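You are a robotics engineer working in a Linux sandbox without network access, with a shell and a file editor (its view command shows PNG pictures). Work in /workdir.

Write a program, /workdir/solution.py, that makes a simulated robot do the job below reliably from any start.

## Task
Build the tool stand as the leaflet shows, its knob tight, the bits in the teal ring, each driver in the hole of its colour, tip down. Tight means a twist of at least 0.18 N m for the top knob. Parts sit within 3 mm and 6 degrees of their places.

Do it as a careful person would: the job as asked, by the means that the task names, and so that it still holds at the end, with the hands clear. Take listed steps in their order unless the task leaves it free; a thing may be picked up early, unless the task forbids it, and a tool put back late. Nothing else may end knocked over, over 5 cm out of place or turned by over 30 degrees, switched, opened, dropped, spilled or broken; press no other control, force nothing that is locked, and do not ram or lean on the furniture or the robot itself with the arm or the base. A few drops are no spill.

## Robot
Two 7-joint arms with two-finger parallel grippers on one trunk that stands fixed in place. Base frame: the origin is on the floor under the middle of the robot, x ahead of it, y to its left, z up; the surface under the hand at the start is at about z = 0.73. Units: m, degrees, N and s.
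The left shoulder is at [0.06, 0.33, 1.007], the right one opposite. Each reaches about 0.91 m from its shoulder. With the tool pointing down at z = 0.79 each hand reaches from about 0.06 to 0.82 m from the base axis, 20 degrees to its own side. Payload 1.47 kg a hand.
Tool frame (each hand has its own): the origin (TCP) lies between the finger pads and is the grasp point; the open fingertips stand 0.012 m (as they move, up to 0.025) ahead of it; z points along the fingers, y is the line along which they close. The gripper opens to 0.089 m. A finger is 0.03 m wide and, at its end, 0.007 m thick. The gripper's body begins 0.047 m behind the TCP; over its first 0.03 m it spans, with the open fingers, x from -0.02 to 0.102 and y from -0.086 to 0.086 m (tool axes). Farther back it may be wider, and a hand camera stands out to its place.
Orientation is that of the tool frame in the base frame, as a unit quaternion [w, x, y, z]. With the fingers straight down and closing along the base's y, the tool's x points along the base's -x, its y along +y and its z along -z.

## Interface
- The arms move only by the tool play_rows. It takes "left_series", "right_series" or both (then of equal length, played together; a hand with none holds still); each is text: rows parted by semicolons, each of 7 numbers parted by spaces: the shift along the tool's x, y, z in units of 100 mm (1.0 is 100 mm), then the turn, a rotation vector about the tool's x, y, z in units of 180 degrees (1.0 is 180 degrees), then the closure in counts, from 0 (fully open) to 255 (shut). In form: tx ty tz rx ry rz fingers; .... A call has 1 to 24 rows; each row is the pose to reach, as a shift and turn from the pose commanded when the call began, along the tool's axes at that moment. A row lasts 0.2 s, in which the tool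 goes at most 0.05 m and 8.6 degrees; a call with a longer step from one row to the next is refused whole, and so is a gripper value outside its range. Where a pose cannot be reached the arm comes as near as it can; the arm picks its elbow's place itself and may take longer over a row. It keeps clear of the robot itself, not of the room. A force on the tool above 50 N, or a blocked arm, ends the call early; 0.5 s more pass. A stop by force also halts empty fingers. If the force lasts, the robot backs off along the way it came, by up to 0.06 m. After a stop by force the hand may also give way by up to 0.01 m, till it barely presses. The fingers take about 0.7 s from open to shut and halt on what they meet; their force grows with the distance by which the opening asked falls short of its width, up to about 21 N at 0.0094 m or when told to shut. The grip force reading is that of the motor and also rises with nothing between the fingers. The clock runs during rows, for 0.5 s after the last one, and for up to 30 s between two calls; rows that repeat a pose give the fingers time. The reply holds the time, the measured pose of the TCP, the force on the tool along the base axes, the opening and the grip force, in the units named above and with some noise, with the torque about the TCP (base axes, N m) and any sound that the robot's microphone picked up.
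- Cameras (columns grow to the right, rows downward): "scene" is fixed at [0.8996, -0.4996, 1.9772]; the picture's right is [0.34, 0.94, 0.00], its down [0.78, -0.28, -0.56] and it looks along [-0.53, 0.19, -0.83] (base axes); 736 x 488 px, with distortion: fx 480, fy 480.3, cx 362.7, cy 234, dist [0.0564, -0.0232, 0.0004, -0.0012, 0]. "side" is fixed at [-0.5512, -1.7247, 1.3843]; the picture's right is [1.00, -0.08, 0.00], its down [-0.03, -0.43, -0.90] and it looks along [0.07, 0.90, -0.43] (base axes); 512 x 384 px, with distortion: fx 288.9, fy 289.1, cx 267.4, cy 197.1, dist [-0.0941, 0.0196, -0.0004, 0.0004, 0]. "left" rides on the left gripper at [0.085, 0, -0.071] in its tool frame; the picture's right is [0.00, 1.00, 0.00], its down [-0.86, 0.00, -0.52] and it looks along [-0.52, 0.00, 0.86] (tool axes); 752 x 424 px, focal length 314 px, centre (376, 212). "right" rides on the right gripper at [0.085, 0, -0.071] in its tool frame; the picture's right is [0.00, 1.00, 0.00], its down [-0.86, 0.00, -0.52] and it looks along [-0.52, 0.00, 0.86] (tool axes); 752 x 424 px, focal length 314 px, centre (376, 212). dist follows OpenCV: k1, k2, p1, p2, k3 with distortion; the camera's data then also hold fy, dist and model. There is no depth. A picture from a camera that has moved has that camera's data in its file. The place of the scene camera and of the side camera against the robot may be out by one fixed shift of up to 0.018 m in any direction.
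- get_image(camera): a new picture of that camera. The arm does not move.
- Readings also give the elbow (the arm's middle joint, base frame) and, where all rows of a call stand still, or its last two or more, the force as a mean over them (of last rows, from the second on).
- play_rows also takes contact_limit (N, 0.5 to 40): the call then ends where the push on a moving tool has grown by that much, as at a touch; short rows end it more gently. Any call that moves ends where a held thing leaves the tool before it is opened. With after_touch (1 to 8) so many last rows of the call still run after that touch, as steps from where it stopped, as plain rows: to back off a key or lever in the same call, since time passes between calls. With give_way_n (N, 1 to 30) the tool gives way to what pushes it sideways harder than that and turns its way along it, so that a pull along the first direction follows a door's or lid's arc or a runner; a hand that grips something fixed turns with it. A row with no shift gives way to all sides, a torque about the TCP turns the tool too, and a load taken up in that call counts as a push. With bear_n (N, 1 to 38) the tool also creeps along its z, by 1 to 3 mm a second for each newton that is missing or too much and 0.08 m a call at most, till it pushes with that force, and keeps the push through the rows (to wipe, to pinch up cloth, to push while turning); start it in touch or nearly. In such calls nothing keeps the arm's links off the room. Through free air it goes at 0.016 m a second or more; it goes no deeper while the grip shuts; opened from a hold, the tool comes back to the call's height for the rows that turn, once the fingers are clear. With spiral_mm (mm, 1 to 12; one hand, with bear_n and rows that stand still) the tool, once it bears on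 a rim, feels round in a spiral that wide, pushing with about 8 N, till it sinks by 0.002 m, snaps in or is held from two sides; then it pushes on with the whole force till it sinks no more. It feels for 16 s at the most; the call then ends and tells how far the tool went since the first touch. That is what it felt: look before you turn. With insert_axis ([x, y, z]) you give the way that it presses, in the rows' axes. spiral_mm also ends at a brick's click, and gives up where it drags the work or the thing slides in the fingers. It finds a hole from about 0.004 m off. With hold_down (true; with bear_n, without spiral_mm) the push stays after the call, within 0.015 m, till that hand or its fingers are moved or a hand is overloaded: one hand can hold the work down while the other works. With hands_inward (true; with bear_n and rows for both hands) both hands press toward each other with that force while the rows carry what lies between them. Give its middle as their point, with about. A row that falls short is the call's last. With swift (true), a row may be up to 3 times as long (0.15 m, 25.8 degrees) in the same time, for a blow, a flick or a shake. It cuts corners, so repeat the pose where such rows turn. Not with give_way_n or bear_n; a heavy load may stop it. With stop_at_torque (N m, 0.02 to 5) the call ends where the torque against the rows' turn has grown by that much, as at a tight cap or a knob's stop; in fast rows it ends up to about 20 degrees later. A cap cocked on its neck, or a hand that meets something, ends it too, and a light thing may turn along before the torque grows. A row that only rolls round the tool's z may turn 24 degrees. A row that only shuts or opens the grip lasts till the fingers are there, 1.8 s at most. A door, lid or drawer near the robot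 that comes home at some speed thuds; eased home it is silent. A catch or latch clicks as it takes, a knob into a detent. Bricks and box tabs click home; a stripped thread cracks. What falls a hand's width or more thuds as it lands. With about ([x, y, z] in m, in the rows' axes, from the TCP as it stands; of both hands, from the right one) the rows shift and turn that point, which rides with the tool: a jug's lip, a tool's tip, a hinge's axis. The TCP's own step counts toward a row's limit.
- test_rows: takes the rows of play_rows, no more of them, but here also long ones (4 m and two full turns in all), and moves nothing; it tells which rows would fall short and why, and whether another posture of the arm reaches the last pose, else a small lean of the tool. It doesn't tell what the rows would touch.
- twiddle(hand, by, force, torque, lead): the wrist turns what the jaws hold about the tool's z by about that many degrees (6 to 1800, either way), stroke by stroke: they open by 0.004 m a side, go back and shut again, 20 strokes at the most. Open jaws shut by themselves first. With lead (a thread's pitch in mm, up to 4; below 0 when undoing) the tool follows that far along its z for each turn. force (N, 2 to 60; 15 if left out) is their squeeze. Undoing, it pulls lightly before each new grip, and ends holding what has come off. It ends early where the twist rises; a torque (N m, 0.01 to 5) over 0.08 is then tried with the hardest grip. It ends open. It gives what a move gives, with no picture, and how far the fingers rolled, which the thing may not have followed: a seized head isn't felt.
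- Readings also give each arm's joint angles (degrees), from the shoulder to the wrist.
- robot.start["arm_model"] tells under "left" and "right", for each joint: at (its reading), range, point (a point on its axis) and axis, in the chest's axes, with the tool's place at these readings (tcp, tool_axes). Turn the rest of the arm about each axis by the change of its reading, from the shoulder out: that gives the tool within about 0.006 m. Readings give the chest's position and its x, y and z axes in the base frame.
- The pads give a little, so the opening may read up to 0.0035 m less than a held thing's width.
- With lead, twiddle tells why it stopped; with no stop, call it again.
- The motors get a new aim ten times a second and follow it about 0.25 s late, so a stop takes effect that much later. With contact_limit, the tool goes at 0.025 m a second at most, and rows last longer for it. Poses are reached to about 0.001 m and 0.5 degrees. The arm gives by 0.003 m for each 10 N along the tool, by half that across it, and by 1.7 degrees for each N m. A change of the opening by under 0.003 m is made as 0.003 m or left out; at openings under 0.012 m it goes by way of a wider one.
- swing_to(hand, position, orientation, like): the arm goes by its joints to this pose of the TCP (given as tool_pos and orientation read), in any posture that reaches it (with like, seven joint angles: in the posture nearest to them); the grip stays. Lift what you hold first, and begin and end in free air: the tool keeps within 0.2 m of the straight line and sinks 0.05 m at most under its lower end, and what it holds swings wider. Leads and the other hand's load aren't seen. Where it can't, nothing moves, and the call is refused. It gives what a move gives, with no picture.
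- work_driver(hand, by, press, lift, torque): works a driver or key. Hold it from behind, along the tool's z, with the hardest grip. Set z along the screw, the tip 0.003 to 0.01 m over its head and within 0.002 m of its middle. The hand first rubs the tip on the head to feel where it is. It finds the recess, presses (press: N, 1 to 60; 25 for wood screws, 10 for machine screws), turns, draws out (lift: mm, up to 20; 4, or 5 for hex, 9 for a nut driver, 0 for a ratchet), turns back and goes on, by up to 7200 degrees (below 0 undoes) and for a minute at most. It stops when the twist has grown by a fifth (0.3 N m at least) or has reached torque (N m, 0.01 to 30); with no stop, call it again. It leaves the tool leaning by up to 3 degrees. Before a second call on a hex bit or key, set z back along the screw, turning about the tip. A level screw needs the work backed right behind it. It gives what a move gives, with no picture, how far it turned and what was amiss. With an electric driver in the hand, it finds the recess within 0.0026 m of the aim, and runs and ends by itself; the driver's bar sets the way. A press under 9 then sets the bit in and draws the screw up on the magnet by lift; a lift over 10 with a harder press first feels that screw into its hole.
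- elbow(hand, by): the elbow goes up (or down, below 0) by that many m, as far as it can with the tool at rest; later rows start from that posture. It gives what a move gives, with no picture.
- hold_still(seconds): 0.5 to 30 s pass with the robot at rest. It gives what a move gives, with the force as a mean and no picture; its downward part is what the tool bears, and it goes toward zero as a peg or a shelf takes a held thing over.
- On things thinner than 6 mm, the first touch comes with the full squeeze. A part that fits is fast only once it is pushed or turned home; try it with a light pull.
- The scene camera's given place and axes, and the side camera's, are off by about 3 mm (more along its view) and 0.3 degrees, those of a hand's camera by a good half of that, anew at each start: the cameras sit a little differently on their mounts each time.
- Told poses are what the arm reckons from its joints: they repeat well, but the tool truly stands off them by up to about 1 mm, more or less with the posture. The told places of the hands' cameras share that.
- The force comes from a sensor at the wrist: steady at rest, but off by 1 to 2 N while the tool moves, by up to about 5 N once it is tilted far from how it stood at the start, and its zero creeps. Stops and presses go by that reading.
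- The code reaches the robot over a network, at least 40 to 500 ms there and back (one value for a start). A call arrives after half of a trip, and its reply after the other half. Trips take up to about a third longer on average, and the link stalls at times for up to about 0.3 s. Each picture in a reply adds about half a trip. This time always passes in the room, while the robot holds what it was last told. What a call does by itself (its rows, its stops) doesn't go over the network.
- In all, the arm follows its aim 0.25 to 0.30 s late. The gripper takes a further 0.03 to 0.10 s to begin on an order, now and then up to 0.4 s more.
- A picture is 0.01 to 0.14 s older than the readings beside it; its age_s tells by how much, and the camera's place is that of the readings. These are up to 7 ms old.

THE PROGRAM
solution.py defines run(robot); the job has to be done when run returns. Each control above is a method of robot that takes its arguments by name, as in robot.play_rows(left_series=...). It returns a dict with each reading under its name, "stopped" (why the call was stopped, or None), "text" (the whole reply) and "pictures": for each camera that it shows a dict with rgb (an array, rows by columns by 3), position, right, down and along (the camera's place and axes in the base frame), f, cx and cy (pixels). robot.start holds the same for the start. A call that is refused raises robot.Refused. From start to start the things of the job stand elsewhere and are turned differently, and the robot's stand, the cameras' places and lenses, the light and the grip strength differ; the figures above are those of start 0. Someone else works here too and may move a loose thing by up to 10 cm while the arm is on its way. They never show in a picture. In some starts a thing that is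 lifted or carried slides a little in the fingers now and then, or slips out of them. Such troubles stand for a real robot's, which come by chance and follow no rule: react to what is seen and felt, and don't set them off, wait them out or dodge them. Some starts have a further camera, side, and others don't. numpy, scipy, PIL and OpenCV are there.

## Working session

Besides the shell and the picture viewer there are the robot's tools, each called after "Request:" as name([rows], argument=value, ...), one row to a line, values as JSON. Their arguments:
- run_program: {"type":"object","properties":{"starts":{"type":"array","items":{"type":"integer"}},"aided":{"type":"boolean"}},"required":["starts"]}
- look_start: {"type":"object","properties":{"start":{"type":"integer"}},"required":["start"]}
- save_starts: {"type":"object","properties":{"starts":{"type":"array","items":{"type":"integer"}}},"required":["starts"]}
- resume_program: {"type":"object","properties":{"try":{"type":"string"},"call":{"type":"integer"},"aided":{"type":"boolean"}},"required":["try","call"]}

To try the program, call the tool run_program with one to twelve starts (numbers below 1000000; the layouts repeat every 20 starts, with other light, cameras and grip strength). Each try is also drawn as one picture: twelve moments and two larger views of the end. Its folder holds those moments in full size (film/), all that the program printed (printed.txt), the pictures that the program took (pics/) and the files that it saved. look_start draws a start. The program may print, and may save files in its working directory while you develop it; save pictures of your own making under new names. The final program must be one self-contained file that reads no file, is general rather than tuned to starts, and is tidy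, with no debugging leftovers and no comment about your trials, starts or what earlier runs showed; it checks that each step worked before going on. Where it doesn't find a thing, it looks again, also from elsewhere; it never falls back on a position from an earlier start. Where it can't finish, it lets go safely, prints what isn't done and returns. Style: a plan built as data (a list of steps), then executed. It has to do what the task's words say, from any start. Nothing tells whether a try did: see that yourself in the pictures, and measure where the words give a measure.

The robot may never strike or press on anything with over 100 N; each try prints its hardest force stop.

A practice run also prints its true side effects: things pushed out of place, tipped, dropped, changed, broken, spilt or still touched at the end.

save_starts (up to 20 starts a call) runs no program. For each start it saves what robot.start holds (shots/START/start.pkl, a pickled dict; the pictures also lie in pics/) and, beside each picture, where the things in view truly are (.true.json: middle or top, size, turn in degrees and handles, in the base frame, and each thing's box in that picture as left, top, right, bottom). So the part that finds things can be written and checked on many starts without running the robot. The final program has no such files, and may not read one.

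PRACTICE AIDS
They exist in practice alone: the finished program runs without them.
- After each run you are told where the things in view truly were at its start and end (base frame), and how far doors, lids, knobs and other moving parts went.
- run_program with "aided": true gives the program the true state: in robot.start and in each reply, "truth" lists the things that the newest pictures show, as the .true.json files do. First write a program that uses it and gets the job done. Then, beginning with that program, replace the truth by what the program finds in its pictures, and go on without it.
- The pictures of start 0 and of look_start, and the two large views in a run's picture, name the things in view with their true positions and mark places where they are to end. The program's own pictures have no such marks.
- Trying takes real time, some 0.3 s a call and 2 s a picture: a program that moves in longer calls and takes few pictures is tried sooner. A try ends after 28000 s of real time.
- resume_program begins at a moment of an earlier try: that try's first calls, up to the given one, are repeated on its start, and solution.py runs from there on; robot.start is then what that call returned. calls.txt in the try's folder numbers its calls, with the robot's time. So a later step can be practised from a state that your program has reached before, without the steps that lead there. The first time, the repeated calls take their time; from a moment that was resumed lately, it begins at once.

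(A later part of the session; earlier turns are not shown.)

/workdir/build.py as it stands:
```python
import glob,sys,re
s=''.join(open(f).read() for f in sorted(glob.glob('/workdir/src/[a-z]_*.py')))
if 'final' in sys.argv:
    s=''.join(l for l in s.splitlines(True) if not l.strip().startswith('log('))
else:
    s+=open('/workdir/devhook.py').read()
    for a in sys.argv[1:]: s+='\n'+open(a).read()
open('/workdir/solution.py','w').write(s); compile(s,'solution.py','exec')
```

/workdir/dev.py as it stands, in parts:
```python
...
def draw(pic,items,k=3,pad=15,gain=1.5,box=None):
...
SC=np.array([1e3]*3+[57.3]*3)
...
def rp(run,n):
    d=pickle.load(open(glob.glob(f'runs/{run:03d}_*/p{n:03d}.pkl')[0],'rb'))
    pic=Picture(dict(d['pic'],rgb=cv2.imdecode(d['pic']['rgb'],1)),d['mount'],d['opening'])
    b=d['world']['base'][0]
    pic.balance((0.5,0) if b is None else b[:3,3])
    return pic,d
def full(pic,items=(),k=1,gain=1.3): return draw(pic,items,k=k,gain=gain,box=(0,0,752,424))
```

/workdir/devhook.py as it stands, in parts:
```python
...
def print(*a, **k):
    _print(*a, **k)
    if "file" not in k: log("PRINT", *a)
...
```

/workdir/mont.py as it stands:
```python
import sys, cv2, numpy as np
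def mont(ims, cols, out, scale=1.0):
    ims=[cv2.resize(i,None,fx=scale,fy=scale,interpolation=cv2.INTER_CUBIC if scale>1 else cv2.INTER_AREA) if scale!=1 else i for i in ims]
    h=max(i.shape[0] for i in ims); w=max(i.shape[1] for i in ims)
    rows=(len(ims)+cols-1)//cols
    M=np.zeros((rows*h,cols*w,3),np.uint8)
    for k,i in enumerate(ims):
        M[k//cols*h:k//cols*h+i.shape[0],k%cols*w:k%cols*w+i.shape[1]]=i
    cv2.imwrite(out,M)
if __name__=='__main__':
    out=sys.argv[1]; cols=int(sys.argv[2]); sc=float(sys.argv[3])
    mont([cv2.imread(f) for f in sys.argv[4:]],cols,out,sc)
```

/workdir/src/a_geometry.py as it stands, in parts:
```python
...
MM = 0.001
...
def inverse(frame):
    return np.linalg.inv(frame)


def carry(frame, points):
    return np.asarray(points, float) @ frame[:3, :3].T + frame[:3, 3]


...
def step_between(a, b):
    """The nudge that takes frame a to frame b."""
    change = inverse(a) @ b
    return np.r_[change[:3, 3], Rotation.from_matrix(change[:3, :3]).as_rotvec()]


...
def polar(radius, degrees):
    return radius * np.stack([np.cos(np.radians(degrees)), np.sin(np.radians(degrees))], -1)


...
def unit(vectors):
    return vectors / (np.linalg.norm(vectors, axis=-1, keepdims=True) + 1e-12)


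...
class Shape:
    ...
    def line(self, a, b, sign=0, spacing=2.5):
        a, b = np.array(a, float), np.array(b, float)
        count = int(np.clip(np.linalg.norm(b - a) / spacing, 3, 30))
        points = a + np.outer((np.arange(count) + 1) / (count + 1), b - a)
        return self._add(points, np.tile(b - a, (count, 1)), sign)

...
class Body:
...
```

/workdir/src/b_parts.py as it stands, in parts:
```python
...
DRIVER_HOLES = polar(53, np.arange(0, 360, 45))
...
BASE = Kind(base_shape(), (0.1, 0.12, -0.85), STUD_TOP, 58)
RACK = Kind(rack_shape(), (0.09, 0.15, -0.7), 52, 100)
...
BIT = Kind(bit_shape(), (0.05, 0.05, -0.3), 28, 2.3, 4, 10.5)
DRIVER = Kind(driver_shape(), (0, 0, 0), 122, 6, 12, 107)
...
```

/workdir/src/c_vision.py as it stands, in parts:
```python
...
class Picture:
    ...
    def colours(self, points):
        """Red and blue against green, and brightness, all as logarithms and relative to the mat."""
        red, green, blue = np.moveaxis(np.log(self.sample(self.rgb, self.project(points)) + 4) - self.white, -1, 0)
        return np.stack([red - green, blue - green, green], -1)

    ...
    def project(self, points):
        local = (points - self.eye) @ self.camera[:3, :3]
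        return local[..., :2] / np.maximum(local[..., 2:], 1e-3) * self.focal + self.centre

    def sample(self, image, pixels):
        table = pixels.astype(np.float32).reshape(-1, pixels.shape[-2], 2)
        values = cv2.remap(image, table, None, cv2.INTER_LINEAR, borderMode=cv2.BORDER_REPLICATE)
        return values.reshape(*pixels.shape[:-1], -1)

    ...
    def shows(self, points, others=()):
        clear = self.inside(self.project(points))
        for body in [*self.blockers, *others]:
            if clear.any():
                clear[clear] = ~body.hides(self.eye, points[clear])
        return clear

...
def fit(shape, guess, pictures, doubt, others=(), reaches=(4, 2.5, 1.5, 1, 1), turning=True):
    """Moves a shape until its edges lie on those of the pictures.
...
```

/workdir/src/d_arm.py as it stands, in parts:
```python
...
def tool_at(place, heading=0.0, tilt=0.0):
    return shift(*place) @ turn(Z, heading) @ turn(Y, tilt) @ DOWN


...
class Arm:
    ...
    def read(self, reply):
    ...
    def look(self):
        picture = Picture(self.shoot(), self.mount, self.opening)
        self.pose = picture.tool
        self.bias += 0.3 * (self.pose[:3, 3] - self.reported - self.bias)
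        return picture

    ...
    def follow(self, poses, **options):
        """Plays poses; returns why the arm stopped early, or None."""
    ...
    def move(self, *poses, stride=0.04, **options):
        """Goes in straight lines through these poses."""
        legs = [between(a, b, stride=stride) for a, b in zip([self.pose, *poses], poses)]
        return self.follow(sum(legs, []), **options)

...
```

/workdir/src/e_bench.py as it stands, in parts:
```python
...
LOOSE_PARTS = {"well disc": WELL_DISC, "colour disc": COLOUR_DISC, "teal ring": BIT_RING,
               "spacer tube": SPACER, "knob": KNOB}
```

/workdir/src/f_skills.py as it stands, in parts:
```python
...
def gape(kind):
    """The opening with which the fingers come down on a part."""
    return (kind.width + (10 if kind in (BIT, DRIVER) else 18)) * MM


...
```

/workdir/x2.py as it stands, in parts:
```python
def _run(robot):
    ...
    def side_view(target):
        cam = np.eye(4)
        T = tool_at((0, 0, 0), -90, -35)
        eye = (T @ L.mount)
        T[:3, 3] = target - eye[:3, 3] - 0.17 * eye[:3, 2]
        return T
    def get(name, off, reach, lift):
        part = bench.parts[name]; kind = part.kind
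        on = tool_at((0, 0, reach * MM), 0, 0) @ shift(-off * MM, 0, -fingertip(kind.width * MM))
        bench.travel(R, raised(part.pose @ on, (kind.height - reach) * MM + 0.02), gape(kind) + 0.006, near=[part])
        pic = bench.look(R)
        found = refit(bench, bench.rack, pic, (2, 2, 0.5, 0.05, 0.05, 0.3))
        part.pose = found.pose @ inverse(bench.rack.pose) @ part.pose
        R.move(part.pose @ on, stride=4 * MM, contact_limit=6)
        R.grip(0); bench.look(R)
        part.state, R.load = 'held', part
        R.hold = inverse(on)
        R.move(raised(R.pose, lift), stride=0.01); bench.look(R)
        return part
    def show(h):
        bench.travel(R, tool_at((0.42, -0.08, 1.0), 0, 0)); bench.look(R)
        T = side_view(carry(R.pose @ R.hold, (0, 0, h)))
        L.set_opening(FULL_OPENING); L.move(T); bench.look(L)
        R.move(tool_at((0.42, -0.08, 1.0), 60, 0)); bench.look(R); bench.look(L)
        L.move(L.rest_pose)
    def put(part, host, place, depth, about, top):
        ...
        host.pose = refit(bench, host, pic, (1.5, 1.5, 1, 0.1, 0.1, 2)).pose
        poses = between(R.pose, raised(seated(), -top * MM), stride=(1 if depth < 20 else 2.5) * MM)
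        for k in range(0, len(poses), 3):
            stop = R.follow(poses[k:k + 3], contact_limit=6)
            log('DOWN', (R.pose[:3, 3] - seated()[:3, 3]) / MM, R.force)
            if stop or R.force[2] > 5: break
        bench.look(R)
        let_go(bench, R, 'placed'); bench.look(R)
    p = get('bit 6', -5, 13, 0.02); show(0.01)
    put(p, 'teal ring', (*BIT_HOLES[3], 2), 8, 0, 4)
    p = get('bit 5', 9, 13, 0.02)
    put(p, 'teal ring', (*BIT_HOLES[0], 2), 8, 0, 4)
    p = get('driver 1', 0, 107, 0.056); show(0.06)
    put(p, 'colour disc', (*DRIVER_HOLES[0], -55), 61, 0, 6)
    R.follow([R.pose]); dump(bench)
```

Request:
resume_program(try="008_start0", call=132, aided=true)

```text
start 0: the program ran to its end; ended at 434 s after 79 calls; force stops 0; side effects: none; picture: runs/010_start0/film.png
truly, at the start (base frame, m): well disc middle [0.466, 0.246, 0.744], turned -86.0 degrees; spacer tube middle [0.497, -0.026, 0.745], turned 8.0 degrees; colour disc middle [0.635, 0.202, 0.741], turned -88.0 degrees; bit ring middle [0.423, -0.256, 0.741], turned -2.0 degrees; precision driver middle [0.664, -0.177, 0.795], turned -90.0 degrees; precision driver middle [0.626, -0.213, 0.795], turned -90.0 degrees; precision driver middle [0.664, -0.249, 0.795], turned -90.0 degrees; precision driver middle [0.626, -0.141, 0.795], turned -90.0 degrees; precision driver middle [0.626, -0.249, 0.795], turned -90.0 degrees; precision driver middle [0.664, -0.213, 0.795], turned -90.0 degrees; precision driver middle [0.626, -0.177, 0.795], turned -90.0 degrees; precision driver middle [0.664, -0.141, 0.795], turned -90.0 degrees; spare bit middle [0.548, -0.132, 0.748], turned -90.0 degrees; spare bit middle [0.548, -0.157, 0.748], turned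 -90.0 degrees; spare bit middle [0.548, -0.182, 0.748], turned -90.0 degrees; spare bit middle [0.548, -0.207, 0.748], turned -90.0 degrees
truly, at the end (base frame, m): well disc middle [0.59, 0.01, 0.762], turned -90.0 degrees; colour disc middle [0.59, 0.01, 0.817], turned -90.0 degrees; bit ring middle [0.59, 0.01, 0.839], turned -90.0 degrees; precision driver middle [0.664, -0.177, 0.795], turned -90.0 degrees; precision driver middle [0.626, -0.213, 0.795], turned -90.0 degrees; precision driver middle [0.664, -0.249, 0.795], turned -90.0 degrees; precision driver middle [0.626, -0.141, 0.795], turned -90.0 degrees; precision driver middle [0.626, -0.249, 0.795], turned -90.0 degrees; precision driver middle [0.664, -0.213, 0.795], turned -90.0 degrees; precision driver middle [0.626, -0.177, 0.795], turned -90.0 degrees; precision driver middle [0.664, -0.141, 0.795], turned -90.0 degrees; spare bit middle [0.548, -0.133, 0.748], turned -91.0 degrees; spare bit middle [0.547, -0.158, 0.748], turned -90.0 degrees; spare bit middle [0.548, -0.182, 0.748], turned -90.0 degrees; spare bit middle [0.548, -0.207, 0.748], turned -90.0 degrees; spare bit middle [0.548, -0.232, 0.748], turned -90.0 degrees
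```

```bash
cd /workdir && grep -E "GRIP|UP|^\[|stopped|Error" runs/010_start0/log.txt | cut -c1-150
```

```text
GRIP bit 5 9 13 0 0.0045 18.8
UP 0.0045 [-0.1  0.3  0.2] 19.0
UP 0.0045 [0.  0.1 0.4] 18.8
UP 0.0045 [0.  0.  0.3] 18.8
[([0.548, -0.158, 0.76], -90.0, 0)]
GRIP bit 6 0 13 0 0.0045 19.0
UP 0.0045 [ 0.1 -0.1  0.3] 18.9
UP 0.0045 [-0.1  0.   0.4] 19.0
UP 0.0045 [-0.1  0.1  0.3] 19.0
[([0.548, -0.132, 0.759], -90.0, 1)]
GRIP bit 4 0 13 -30 0.0045 18.7
UP 0.0045 [-0.2 -0.2  0.2] 18.7
UP 0.0045 [0.  0.2 0.3] 18.9
UP 0.0045 [-0.3  0.   0.3] 19.0
[([0.548, -0.182, 0.76], -90.0, 0)]
GRIP bit 3 -6 13 -30 0.0045 19.2
UP 0.0045 [-0.1  0.2  0.3] 19.3
UP 0.0045 [-0.2  0.   0.3] 19.2
UP 0.0045 [-0.2  0.2  0.2] 18.8
[([0.548, -0.207, 0.76], -90.0, 0)]
GRIP bit 6 9 13 -30 0.0045 18.8
UP 0.0045 [-0.2  0.2  0.1] 18.8
UP 0.0045 [-0.2  0.1  0.2] 18.4
UP 0.0045 [-0.2  0.   0.2] 18.7
[([0.548, -0.133, 0.76], -90.0, 0)]
   #61 t414 play7 r [0.5476, -0.175, 0.7871] o0.0128 F[0.0, 0.2, 1.9] J[19, 23, -2, 119, 1, 38, -104] stopped in row 5 (right hand): the force on the 
GRIP bit 4 -6 13 -60 0.0 17.5
UP 0.0 [-0.1  0.1  0.3] 17.0
UP 0.0 [0.  0.1 0.1] 17.1
UP 0.0 [-0.3  0.   0.3] 16.9
[([0.548, -0.182, 0.748], -90.0, 0)]
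   #71 t425 play8 r [0.5575, -0.2155, 0.7776] o0.0128 F[-0.3, 0.0, 0.6] J[13, 24, 0, 119, 0, 37, -122] stopped in row 8 (right hand): the force on the
GRIP bit 3 12 13 -45 0.0029 18.2
UP 0.0029 [-0.2  0.1  0.2] 17.4
UP 0.0029 [-0.2  0.1  0.2] 17.8
UP 0.0029 [-0.1  0.   0.2] 17.2
[([0.549, -0.207, 0.76], -90.0, 0)]
```

```bash
cd /workdir && python3 - <<'E'
s=open('x2.py').read()
s=s.replace("T = tool_at((0, 0, 0), -90, -35)","T = tool_at((0, 0, 0), -25, -45)").replace("0.17 * eye","0.19 * eye")
s=s.replace("tool_at((0.42, -0.08, 1.0), 0, 0)","tool_at((0.56, -0.02, 1.02), -10, -10)")
s=s.replace("        R.move(tool_at((0.42, -0.08, 1.0), 60, 0)); bench.look(R); bench.look(L)\n","")
s=s.replace("gape(kind) + 0.006","gape(kind)")
i=s.index("    p = get('bit 6'"); j=s.index("    R.follow([R.pose]); dump")
s=s[:i]+'''    p = get('driver 1', 0, 107, 0.056); show(0.06)
    put(p, 'colour disc', (*DRIVER_HOLES[0], -55), 61, 0, 6)
    p = get('driver 2', 0, 95, 0.056)
    put(p, 'colour disc', (*DRIVER_HOLES[5], -55), 61, 0, 6)
'''+s[j:]
open('x2.py','w').write(s)
E
python3 build.py x2.py
```

```text
(no output)
```

Request:
resume_program(try="008_start0", call=132, aided=true)

```text
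start 0: the program ran to its end; ended at 409 s after 55 calls; force stops 0; side effects: none; picture: runs/011_start0/film.png
truly, at the start (base frame, m): well disc middle [0.466, 0.246, 0.744], turned -86.0 degrees; spacer tube middle [0.497, -0.026, 0.745], turned 8.0 degrees; colour disc middle [0.635, 0.202, 0.741], turned -88.0 degrees; bit ring middle [0.423, -0.256, 0.741], turned -2.0 degrees; precision driver middle [0.664, -0.177, 0.795], turned -90.0 degrees; precision driver middle [0.626, -0.213, 0.795], turned -90.0 degrees; precision driver middle [0.664, -0.249, 0.795], turned -90.0 degrees; precision driver middle [0.626, -0.141, 0.795], turned -90.0 degrees; precision driver middle [0.626, -0.249, 0.795], turned -90.0 degrees; precision driver middle [0.664, -0.213, 0.795], turned -90.0 degrees; precision driver middle [0.626, -0.177, 0.795], turned -90.0 degrees; precision driver middle [0.664, -0.141, 0.795], turned -90.0 degrees; spare bit middle [0.548, -0.132, 0.748], turned -90.0 degrees; spare bit middle [0.548, -0.157, 0.748], turned -90.0 degrees; spare bit middle [0.548, -0.182, 0.748], turned -90.0 degrees; spare bit middle [0.548, -0.207, 0.748], turned -90.0 degrees
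truly, at the end (base frame, m): well disc middle [0.59, 0.01, 0.762], turned -90.0 degrees; colour disc middle [0.59, 0.01, 0.817], turned -90.0 degrees; bit ring middle [0.59, 0.01, 0.839], turned -90.0 degrees; precision driver middle [0.664, -0.177, 0.795], turned -90.0 degrees; precision driver middle [0.552, -0.028, 0.813], turned -91.0 degrees; precision driver middle [0.664, -0.249, 0.795], turned -90.0 degrees; precision driver middle [0.626, -0.141, 0.795], turned -90.0 degrees; precision driver middle [0.643, 0.01, 0.813], turned -91.0 degrees; precision driver middle [0.664, -0.213, 0.795], turned -90.0 degrees; precision driver middle [0.626, -0.177, 0.795], turned -90.0 degrees; precision driver middle [0.664, -0.141, 0.795], turned -90.0 degrees; spare bit middle [0.548, -0.132, 0.748], turned -90.0 degrees; spare bit middle [0.548, -0.157, 0.748], turned -90.0 degrees; spare bit middle [0.548, -0.182, 0.748], turned -90.0 degrees; spare bit middle [0.548, -0.207, 0.748], turned -90.0 degrees; spare bit middle [0.548, -0.232, 0.748], turned -90.0 degrees
```

```bash
cd /workdir && grep -v "play3" runs/011_start0/log.txt | cut -c1-150
```

```text
   #1 t342 play24 r [0.3439, -0.356, 1.0219] o0.0352 F[0.0, 0.0, 0.2] J[29, -44, -25, 141, -17, 80, -83] 
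   #2 t344 play5 r [0.3008, -0.4197, 1.0412] o0.0352 F[-0.1, 0.1, 0.4] J[31, -56, -32, 140, -26, 92, -114] 
   #3 t345 swin1 r [0.2999, -0.4201, 1.0399] o0.0352 F[0.0, 0.0, 0.2] J[-10, -45, -7, 142, -5, 83, -140] 
   #4 t350 play16 r [0.6287, -0.2477, 0.8991] o0.0221 F[-0.1, 0.0, 0.2] J[8, 23, 1, 98, -1, 59, -171] 
   #5 pic right
refit rack [-0.08 -1.28 -0.16  0.   -0.01 -0.07] 0.98 307
   #6 t352 play9 r [0.6267, -0.2481, 0.8633] o0.0221 F[-0.2, -0.1, 0.4] J[7, 26, 2, 100, 0, 54, -172] 
   #7 t353 play2 r [0.6267, -0.2484, 0.8631] o0.0122 F[0.0, 0.0, 0.5] J[7, 26, 2, 100, 0, 54, -172] 
   #8 pic right
   #9 t355 play6 r [0.6272, -0.2477, 0.9198] o0.0122 F[-0.1, 0.0, 0.1] J[6, 22, 2, 96, -1, 62, -172] 
   #10 pic right
   #11 t358 play12 r [0.5608, -0.0197, 1.0187] o0.0122 F[0.0, -0.1, 0.0] J[26, 17, 10, 90, -11, 68, -131] 
   #12 pic right
   #13 t362 play12 l [0.5012, 0.009, 1.0041] o0.089 F[-4.1, 4.7, -1.3] J[2, -8, 31, 139, -31, 4, -141] 
   #14 pic left
   #15 t365 play12 l [0.2986, 0.417, 1.0472] o0.089 F[0.3, 0.2, 0.0] J[-10, -46, -6, 141, -5, 84, -139] 
   #16 t367 play6 r [0.6437, 0.0098, 0.9482] o0.0122 F[-0.2, 0.0, 0.2] J[24, 47, 12, 52, -9, 81, -146] 
   #17 pic right
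refit colour disc [ 0.26 -0.68 -0.45 -0.   -0.    0.13] 0.87 248
DOWN [-0.14  0.49 60.26] [-0.1  0.1  0.4]
DOWN [-0.04 -0.31 53.76] [-0.2  0.1  0.3]
DOWN [ 0.16  0.59 45.36] [-0.3  0.   0.3]
DOWN [ 0.06 -0.31 38.06] [-0.2  0.2  0.4]
DOWN [-0.04  0.69 30.56] [-0.1  0.1  0.4]
DOWN [-0.24 -0.21 23.26] [0.  0.  0.2]
DOWN [ 0.36 -0.01 15.86] [-0.2  0.   0.4]
DOWN [0.46 0.39 9.36] [-0.1  0.   0.3]
DOWN [-0.74 -0.41  2.06] [0.  0.3 0.3]
DOWN [ 0.86 -0.11  0.46] [0.  0.1 0.4]
   #28 pic right
   #29 t380 play2 r [0.6437, 0.0098, 0.8813] o0.0205 F[0.0, 0.0, 0.3] J[23, 48, 12, 62, -9, 71, -145] 
   #31 pic right
   #32 t384 play10 r [0.6286, -0.2115, 0.8999] o0.0205 F[-0.1, 0.1, 0.3] J[2, 25, 12, 95, -6, 60, -164] 
   #33 pic right
refit rack [-0.25 -1.26  0.05  0.01  0.    0.02] 0.97 314
   #34 t388 play13 r [0.6275, -0.212, 0.8514] o0.0205 F[-0.1, 0.0, 0.3] J[2, 28, 12, 99, -7, 54, -164] 
   #35 t389 play2 r [0.6275, -0.212, 0.8515] o0.0115 F[-0.2, 0.0, 0.6] J[2, 28, 12, 99, -7, 54, -164] 
   #36 pic right
   #37 t391 play6 r [0.6272, -0.2125, 0.9074] o0.0115 F[-0.3, 0.1, 0.1] J[1, 25, 13, 95, -6, 62, -165] 
   #38 pic right
   #39 t394 play10 r [0.5533, -0.0279, 0.935] o0.0115 F[-0.3, 0.0, 0.1] J[17, 23, 17, 93, -8, 65, -144] 
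   #40 pic right
refit colour disc [-0.25  0.4   0.23 -0.    0.02  0.06] 0.8 271
DOWN [ 0.69  0.24 59.4 ] [-0.1  0.1  0.3]
DOWN [ 0.39 -0.46 50.8 ] [-0.3  0.1  0.2]
DOWN [ 0.39 -0.16 43.8 ] [-0.1  0.   0.3]
DOWN [-0.41  0.34 36.  ] [-0.1  0.1  0.3]
DOWN [ 0.19 -0.16 28.6 ] [-0.2  0.1  0.3]
DOWN [ 0.29  0.34 21.6 ] [0.  0.4 0.3]
DOWN [ 0.29 -0.46 13.5 ] [-0.3  0.1  0.3]
DOWN [ 0.09 -0.06  6.9 ] [0.1 0.2 0.3]
DOWN [0.39 0.04 0.6 ] [-0.3 -0.4  2.9]
   #50 t406 play2 r [0.553, -0.0273, 0.8696] o0.0115 F[-0.1, 0.0, 0.7] J[17, 27, 17, 99, -10, 55, -142] stopped in row 2 (right hand): the force on th
DOWN [-0.01  0.34  0.6 ] [-0.1  0.   0.7]
   #51 pic right
   #52 t407 play2 r [0.5528, -0.0284, 0.8693] o0.0211 F[-0.2, 0.1, 0.4] J[17, 27, 17, 99, -9, 56, -143] 
   #54 pic right
   #55 t409 play1 r [0.5525, -0.0277, 0.8938] o0.0211 F[-0.2, 0.1, 0.2] J[16, 25, 18, 97, -8, 59, -143] 
   state s055
real 56 cpu 1
```

```bash
cd /workdir && cat > t1.py <<'E'
from dev import *
ims=[]
for n in (5,8,10,12,17,28,31,40,51,54):
    pic,d=rp(11,n); ims.append(draw(pic,[],k=2,gain=1.5,box=(291,90,461,350)))
cv2.imwrite('v/a.png',np.vstack([np.hstack(ims[i:i+5]) for i in (0,5)]))
cv2.imwrite('v/b.png',draw(rp(11,14)[0],[],k=3,gain=1.5,box=(251,40,501,400)))
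E
python3 t1.py
```

```text
(no output)
```

View /workdir/v/a.png

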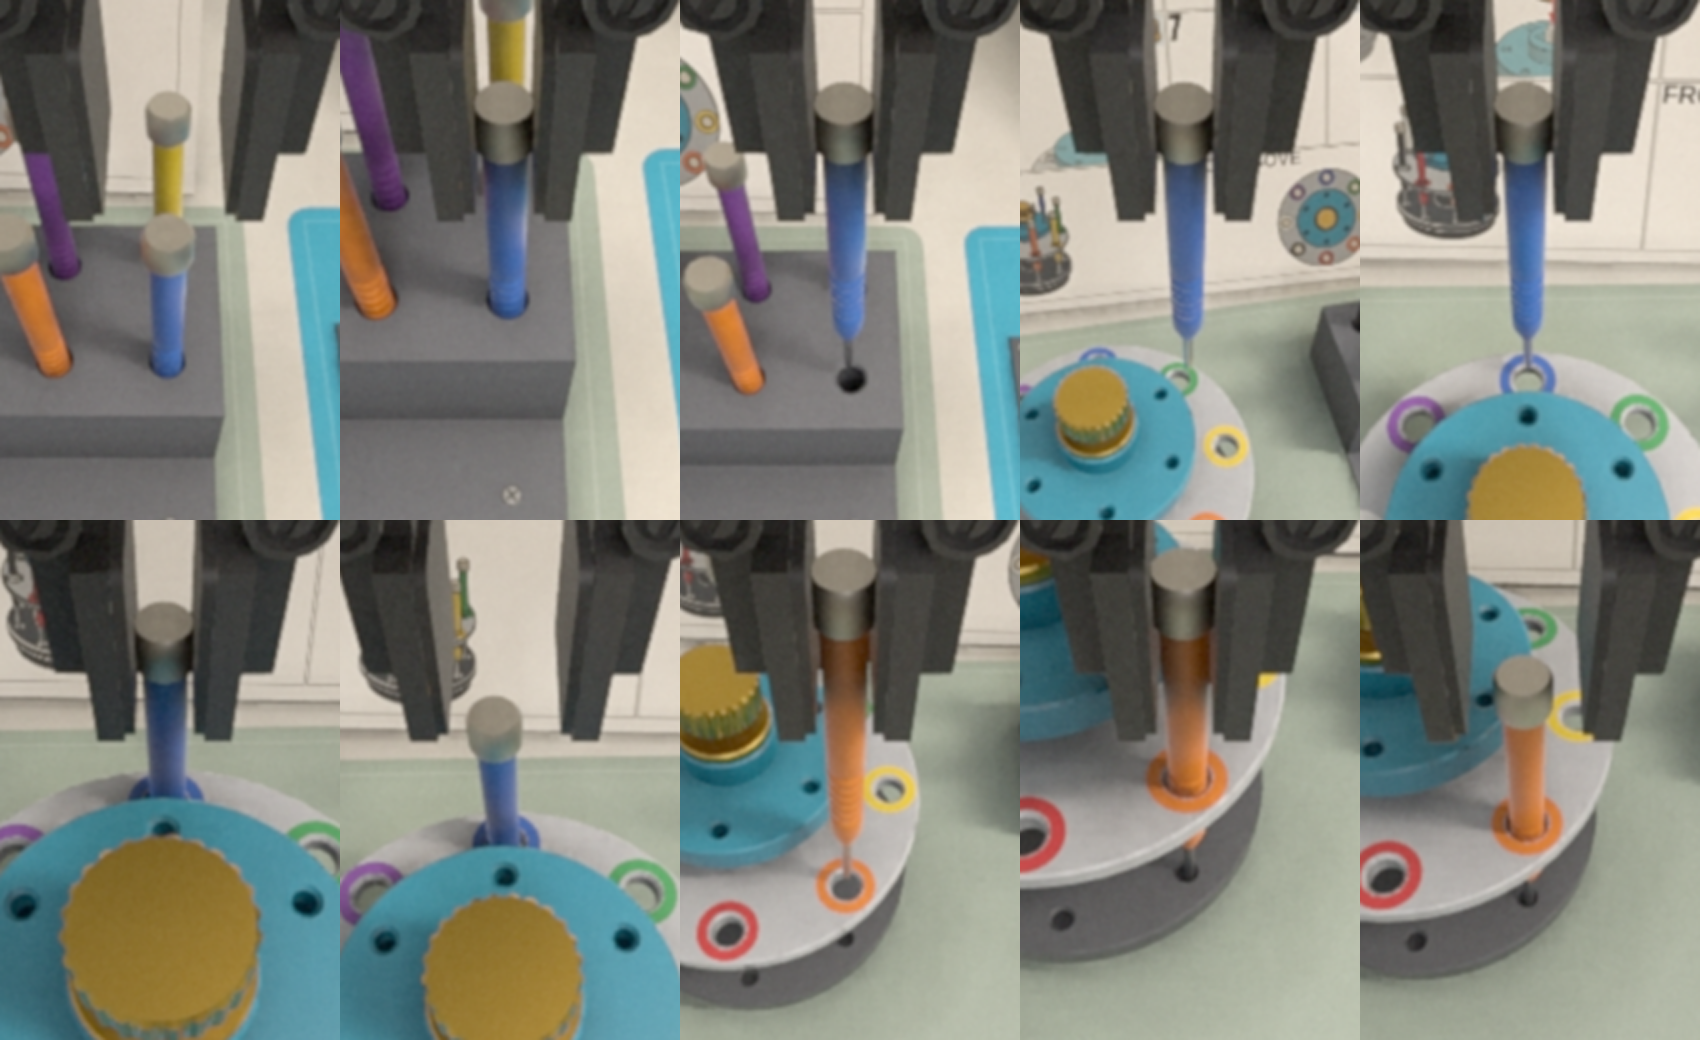

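View /workdir/v/b.png

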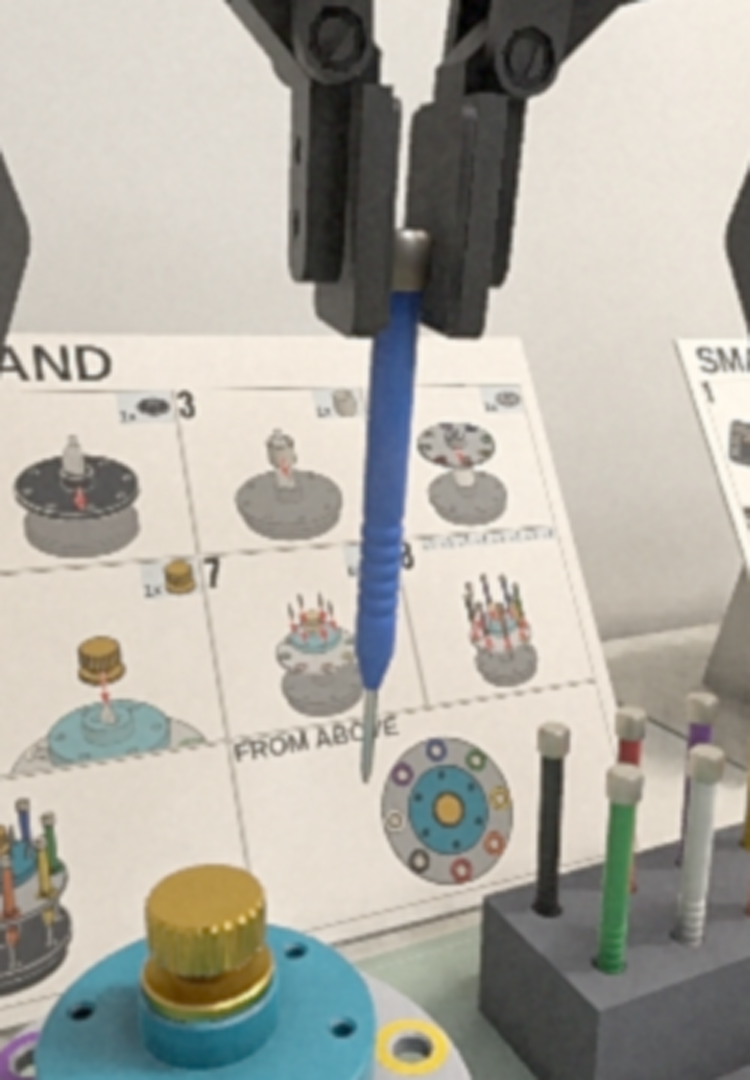

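```bash
cd /workdir && grep -E "#(26|27|49|50) " runs/011_start0/log.txt | cut -c1-260; cat > t1.py <<'E'
from dev import *
for n in (8,10,12,17,28,31,36,38,40,51,54):
    pic,d=rp(11,n); T=pic.tool[:3,3]
    t=min([t for t in d['truth'] if 'driver' in t['name']],key=lambda t:np.hypot(*(np.array(t['centre'][:2])-T[:2])))
    print(n,T*1e3,(np.array(t['centre'])-T)*1e3,t['tilt'],t['foot_top_z'],t['size'])
# profile
pic,d=rp(11,14); pr,dr=rp(11,12)
pose=pr.tool@dr['hold']
f=fit(DRIVER.shape,pose,[pic],(5,5,5,3,3,.01),reaches=(6,4,2,1,1)); print(step_between(pose,f.pose)*SC,f.support)
pose=f.pose
e=carry(inverse(pose),pic.eye); u=unit(np.cross(Z,e)); 
zz,rr=np.meshgrid(np.arange(130,-8,-.125),np.arange(-12,12,.125),indexing='ij')
P=carry(pose,(zz[...,None]*Z+rr[...,None]*u)*MM)
im=pic.sample(pic.rgb,pic.project(P))[...,::-1].astype(np.uint8).copy()
for z in range(0,130,10): 
    y=int((130-z)*8); cv2.line(im,(0,y),(20,y),(0,0,255),1); cv2.putText(im,str(z),(22,y+4),0,.4,(0,0,255))
for r in (-6,-4.5,-1.5,1.5,4.5,6): im[::16,int((r+12)*8)]=(0,0,255)
cv2.imwrite('v/a.png',im)
E
python3 t1.py
```

```text
   #26 t378 play3 r [0.643, 0.0091, 0.8828] o0.0122 F[0.0, 0.3, 0.3] J[23, 47, 12, 63, -10, 71, -145] 
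   #27 t379 play3 r [0.6446, 0.0094, 0.8812] o0.0122 F[0.0, 0.1, 0.4] J[23, 48, 12, 62, -9, 71, -145] stopped in row 3 (right hand): the force on the tool changed by as much as was asked; the commanded pose now lies on the row's line, as far along as the tool 
   #49 t404 play3 r [0.5534, -0.0276, 0.8696] o0.0115 F[-0.3, -0.4, 2.9] J[17, 27, 17, 98, -9, 56, -142] 
   #50 t406 play2 r [0.553, -0.0273, 0.8696] o0.0115 F[-0.1, 0.0, 0.7] J[17, 27, 17, 99, -10, 55, -142] stopped in row 2 (right hand): the force on the tool changed by as much as was asked; the commanded pose now lies on the row's line, as far along as the too
8 [ 626.43 -249.1   863.29] [ -0.43   0.1  -68.29] 1 [0.734, 0.856] [0.012, 0.012, 0.122]
10 [ 626.75 -248.13  919.82] [  0.25   0.13 -67.82] 1 [0.79, 0.913] [0.012, 0.012, 0.122]
12 [ 560.49  -20.39 1018.92] [ 11.51  -1.61 -66.92] 11 [0.89, 1.013] [0.012, 0.012, 0.122]
17 [643.36   9.07 948.82] [  0.64   0.93 -67.82] 1 [0.819, 0.942] [0.012, 0.012, 0.122]
28 [644.12   8.71 880.93] [ -0.12   0.29 -67.93] 0 [0.752, 0.874] [0.012, 0.012, 0.122]
31 [643.43   8.87 905.73] [ -0.43   1.13 -92.73] 2 [0.752, 0.874] [0.012, 0.012, 0.122]
36 [ 627.09 -212.59  851.69] [ -1.09   0.59 -56.69] 1 [0.734, 0.856] [0.012, 0.012, 0.122]
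38 [ 626.87 -213.07  907.49] [ -0.87   0.07 -56.49] 1 [0.79, 0.912] [0.012, 0.012, 0.122]
40 [553.13 -28.28 935.18] [ -0.13   0.28 -56.18] 1 [0.817, 0.94] [0.012, 0.012, 0.122]
51 [552.7  -27.81 869.55] [ -0.7   -0.19 -56.55] 1 [0.752, 0.874] [0.012, 0.012, 0.122]
54 [552.11 -28.27 894.34] [ -0.11   0.27 -81.34] 1 [0.752, 0.874] [0.012, 0.012, 0.122]
[-0.11 -1.83  1.77  1.48  2.79  0.  ] 0.6638795137405396
```

View /workdir/v/a.png

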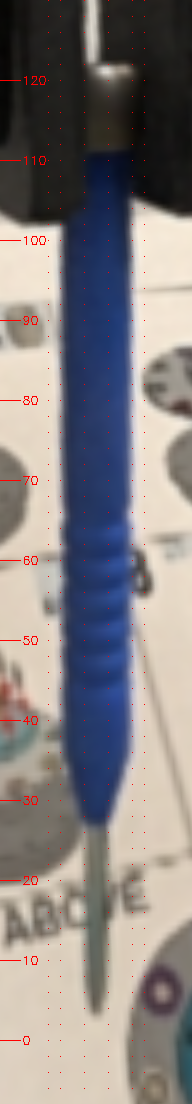

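```bash
cd /workdir && cat > t1.py <<'E'
from dev import *
def bodies(d,skip):
    out=[]
    for n,(p,s) in d['world'].items():
        if p is None or n==skip or s=='held': continue
        k={'base':BASE,'rack':RACK,**LOOSE_PARTS}.get(n, BIT if 'bit' in n else DRIVER); out.append(Body(k.shape,p))
    return out
for run,n in ((6,11),(6,14),(6,61),(6,75)):
    pic,d=rp(run,n); print(run,n)
    if n in (11,14): d=rp(6,27)[1]
    if n in (11,14):
      for k in range(8):
        pose=d['world'][f'driver {k+1}'][0]
        P=carry(pose,np.outer(np.arange(62,108,2),Z)*MM); P+=unit((pic.eye-P)*(1,1,0))*4.6*MM
        v=pic.shows(P,bodies(d,f'driver {k+1}'))
        if v.sum()>4: print(' drv',k+1,v.sum(),np.median(pic.colours(P[v]),0))
    pose=d['world']['colour disc'][0]
    for k in range(8):
        P=carry(pose,np.c_[polar(8.1,np.arange(0,360,15))+DRIVER_HOLES[k],np.full(24,6)]*MM)
        v=pic.shows(P,bodies(d,None))
        if v.sum()>6: print(' ring',k,v.sum(),np.median(pic.colours(P[v]),0))
E
python3 t1.py
```

```text
6 11
 drv 2 14 [ 0.77 -0.73 -1.11]
 drv 3 23 [ 0.05  0.02 -0.41]
 drv 4 23 [-0.77 -0.51 -0.66]
 drv 6 19 [ 0.61  0.81 -1.37]
 drv 7 23 [ 1.17  0.09 -1.79]
 ring 0 24 [-0.18  0.6  -0.51]
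 ring 1 24 [ 0.45  0.65 -0.68]
 ring 2 24 [0.09 0.08 0.36]
 ring 3 24 [ 0.1   0.1  -1.05]
 ring 4 24 [ 0.99  0.11 -0.81]
 ring 5 24 [ 0.6  -0.35 -0.24]
 ring 6 24 [ 0.21 -0.65  0.21]
 ring 7 24 [-0.45 -0.33 -0.13]
6 14
 drv 1 23 [-0.39  0.78 -0.96]
 drv 2 23 [ 0.79 -0.89 -0.7 ]
 drv 3 23 [0.08 0.08 0.09]
 drv 4 23 [-0.91 -0.55 -0.31]
 drv 5 23 [ 0.29 -1.28 -0.54]
 drv 6 13 [ 0.74  0.98 -1.45]
 drv 7 8 [ 1.44  0.07 -1.65]
 drv 8 23 [ 0.1  -0.01 -1.04]
 ring 0 24 [-0.04  0.42 -0.34]
 ring 1 24 [ 0.26  0.39 -0.42]
 ring 2 24 [0.09 0.08 0.2 ]
 ring 3 24 [ 0.08  0.1  -0.4 ]
 ring 4 24 [ 0.62  0.1  -0.45]
 ring 5 24 [ 0.52 -0.14 -0.28]
 ring 6 24 [ 0.2  -0.37  0.05]
 ring 7 24 [-0.21 -0.16 -0.18]
6 61
 ring 0 24 [-0.46  0.78 -0.72]
 ring 1 11 [ 0.66  0.9  -1.  ]
 ring 2 24 [0.09 0.07 0.2 ]
 ring 3 11 [ 0.11  0.08 -1.3 ]
 ring 4 24 [ 1.35  0.12 -1.1 ]
 ring 5 24 [ 0.75 -0.91 -0.34]
 ring 6 24 [ 0.25 -1.55  0.17]
 ring 7 24 [-0.89 -0.58 -0.12]
6 75
 ring 0 24 [-0.47  0.77 -0.64]
 ring 2 24 [0.08 0.07 0.16]
 ring 4 24 [ 1.34  0.12 -1.  ]
 ring 5 24 [ 0.69 -0.83 -0.21]
 ring 6 24 [ 0.2  -1.34  0.28]
 ring 7 24 [-0.88 -0.57 -0.01]
```

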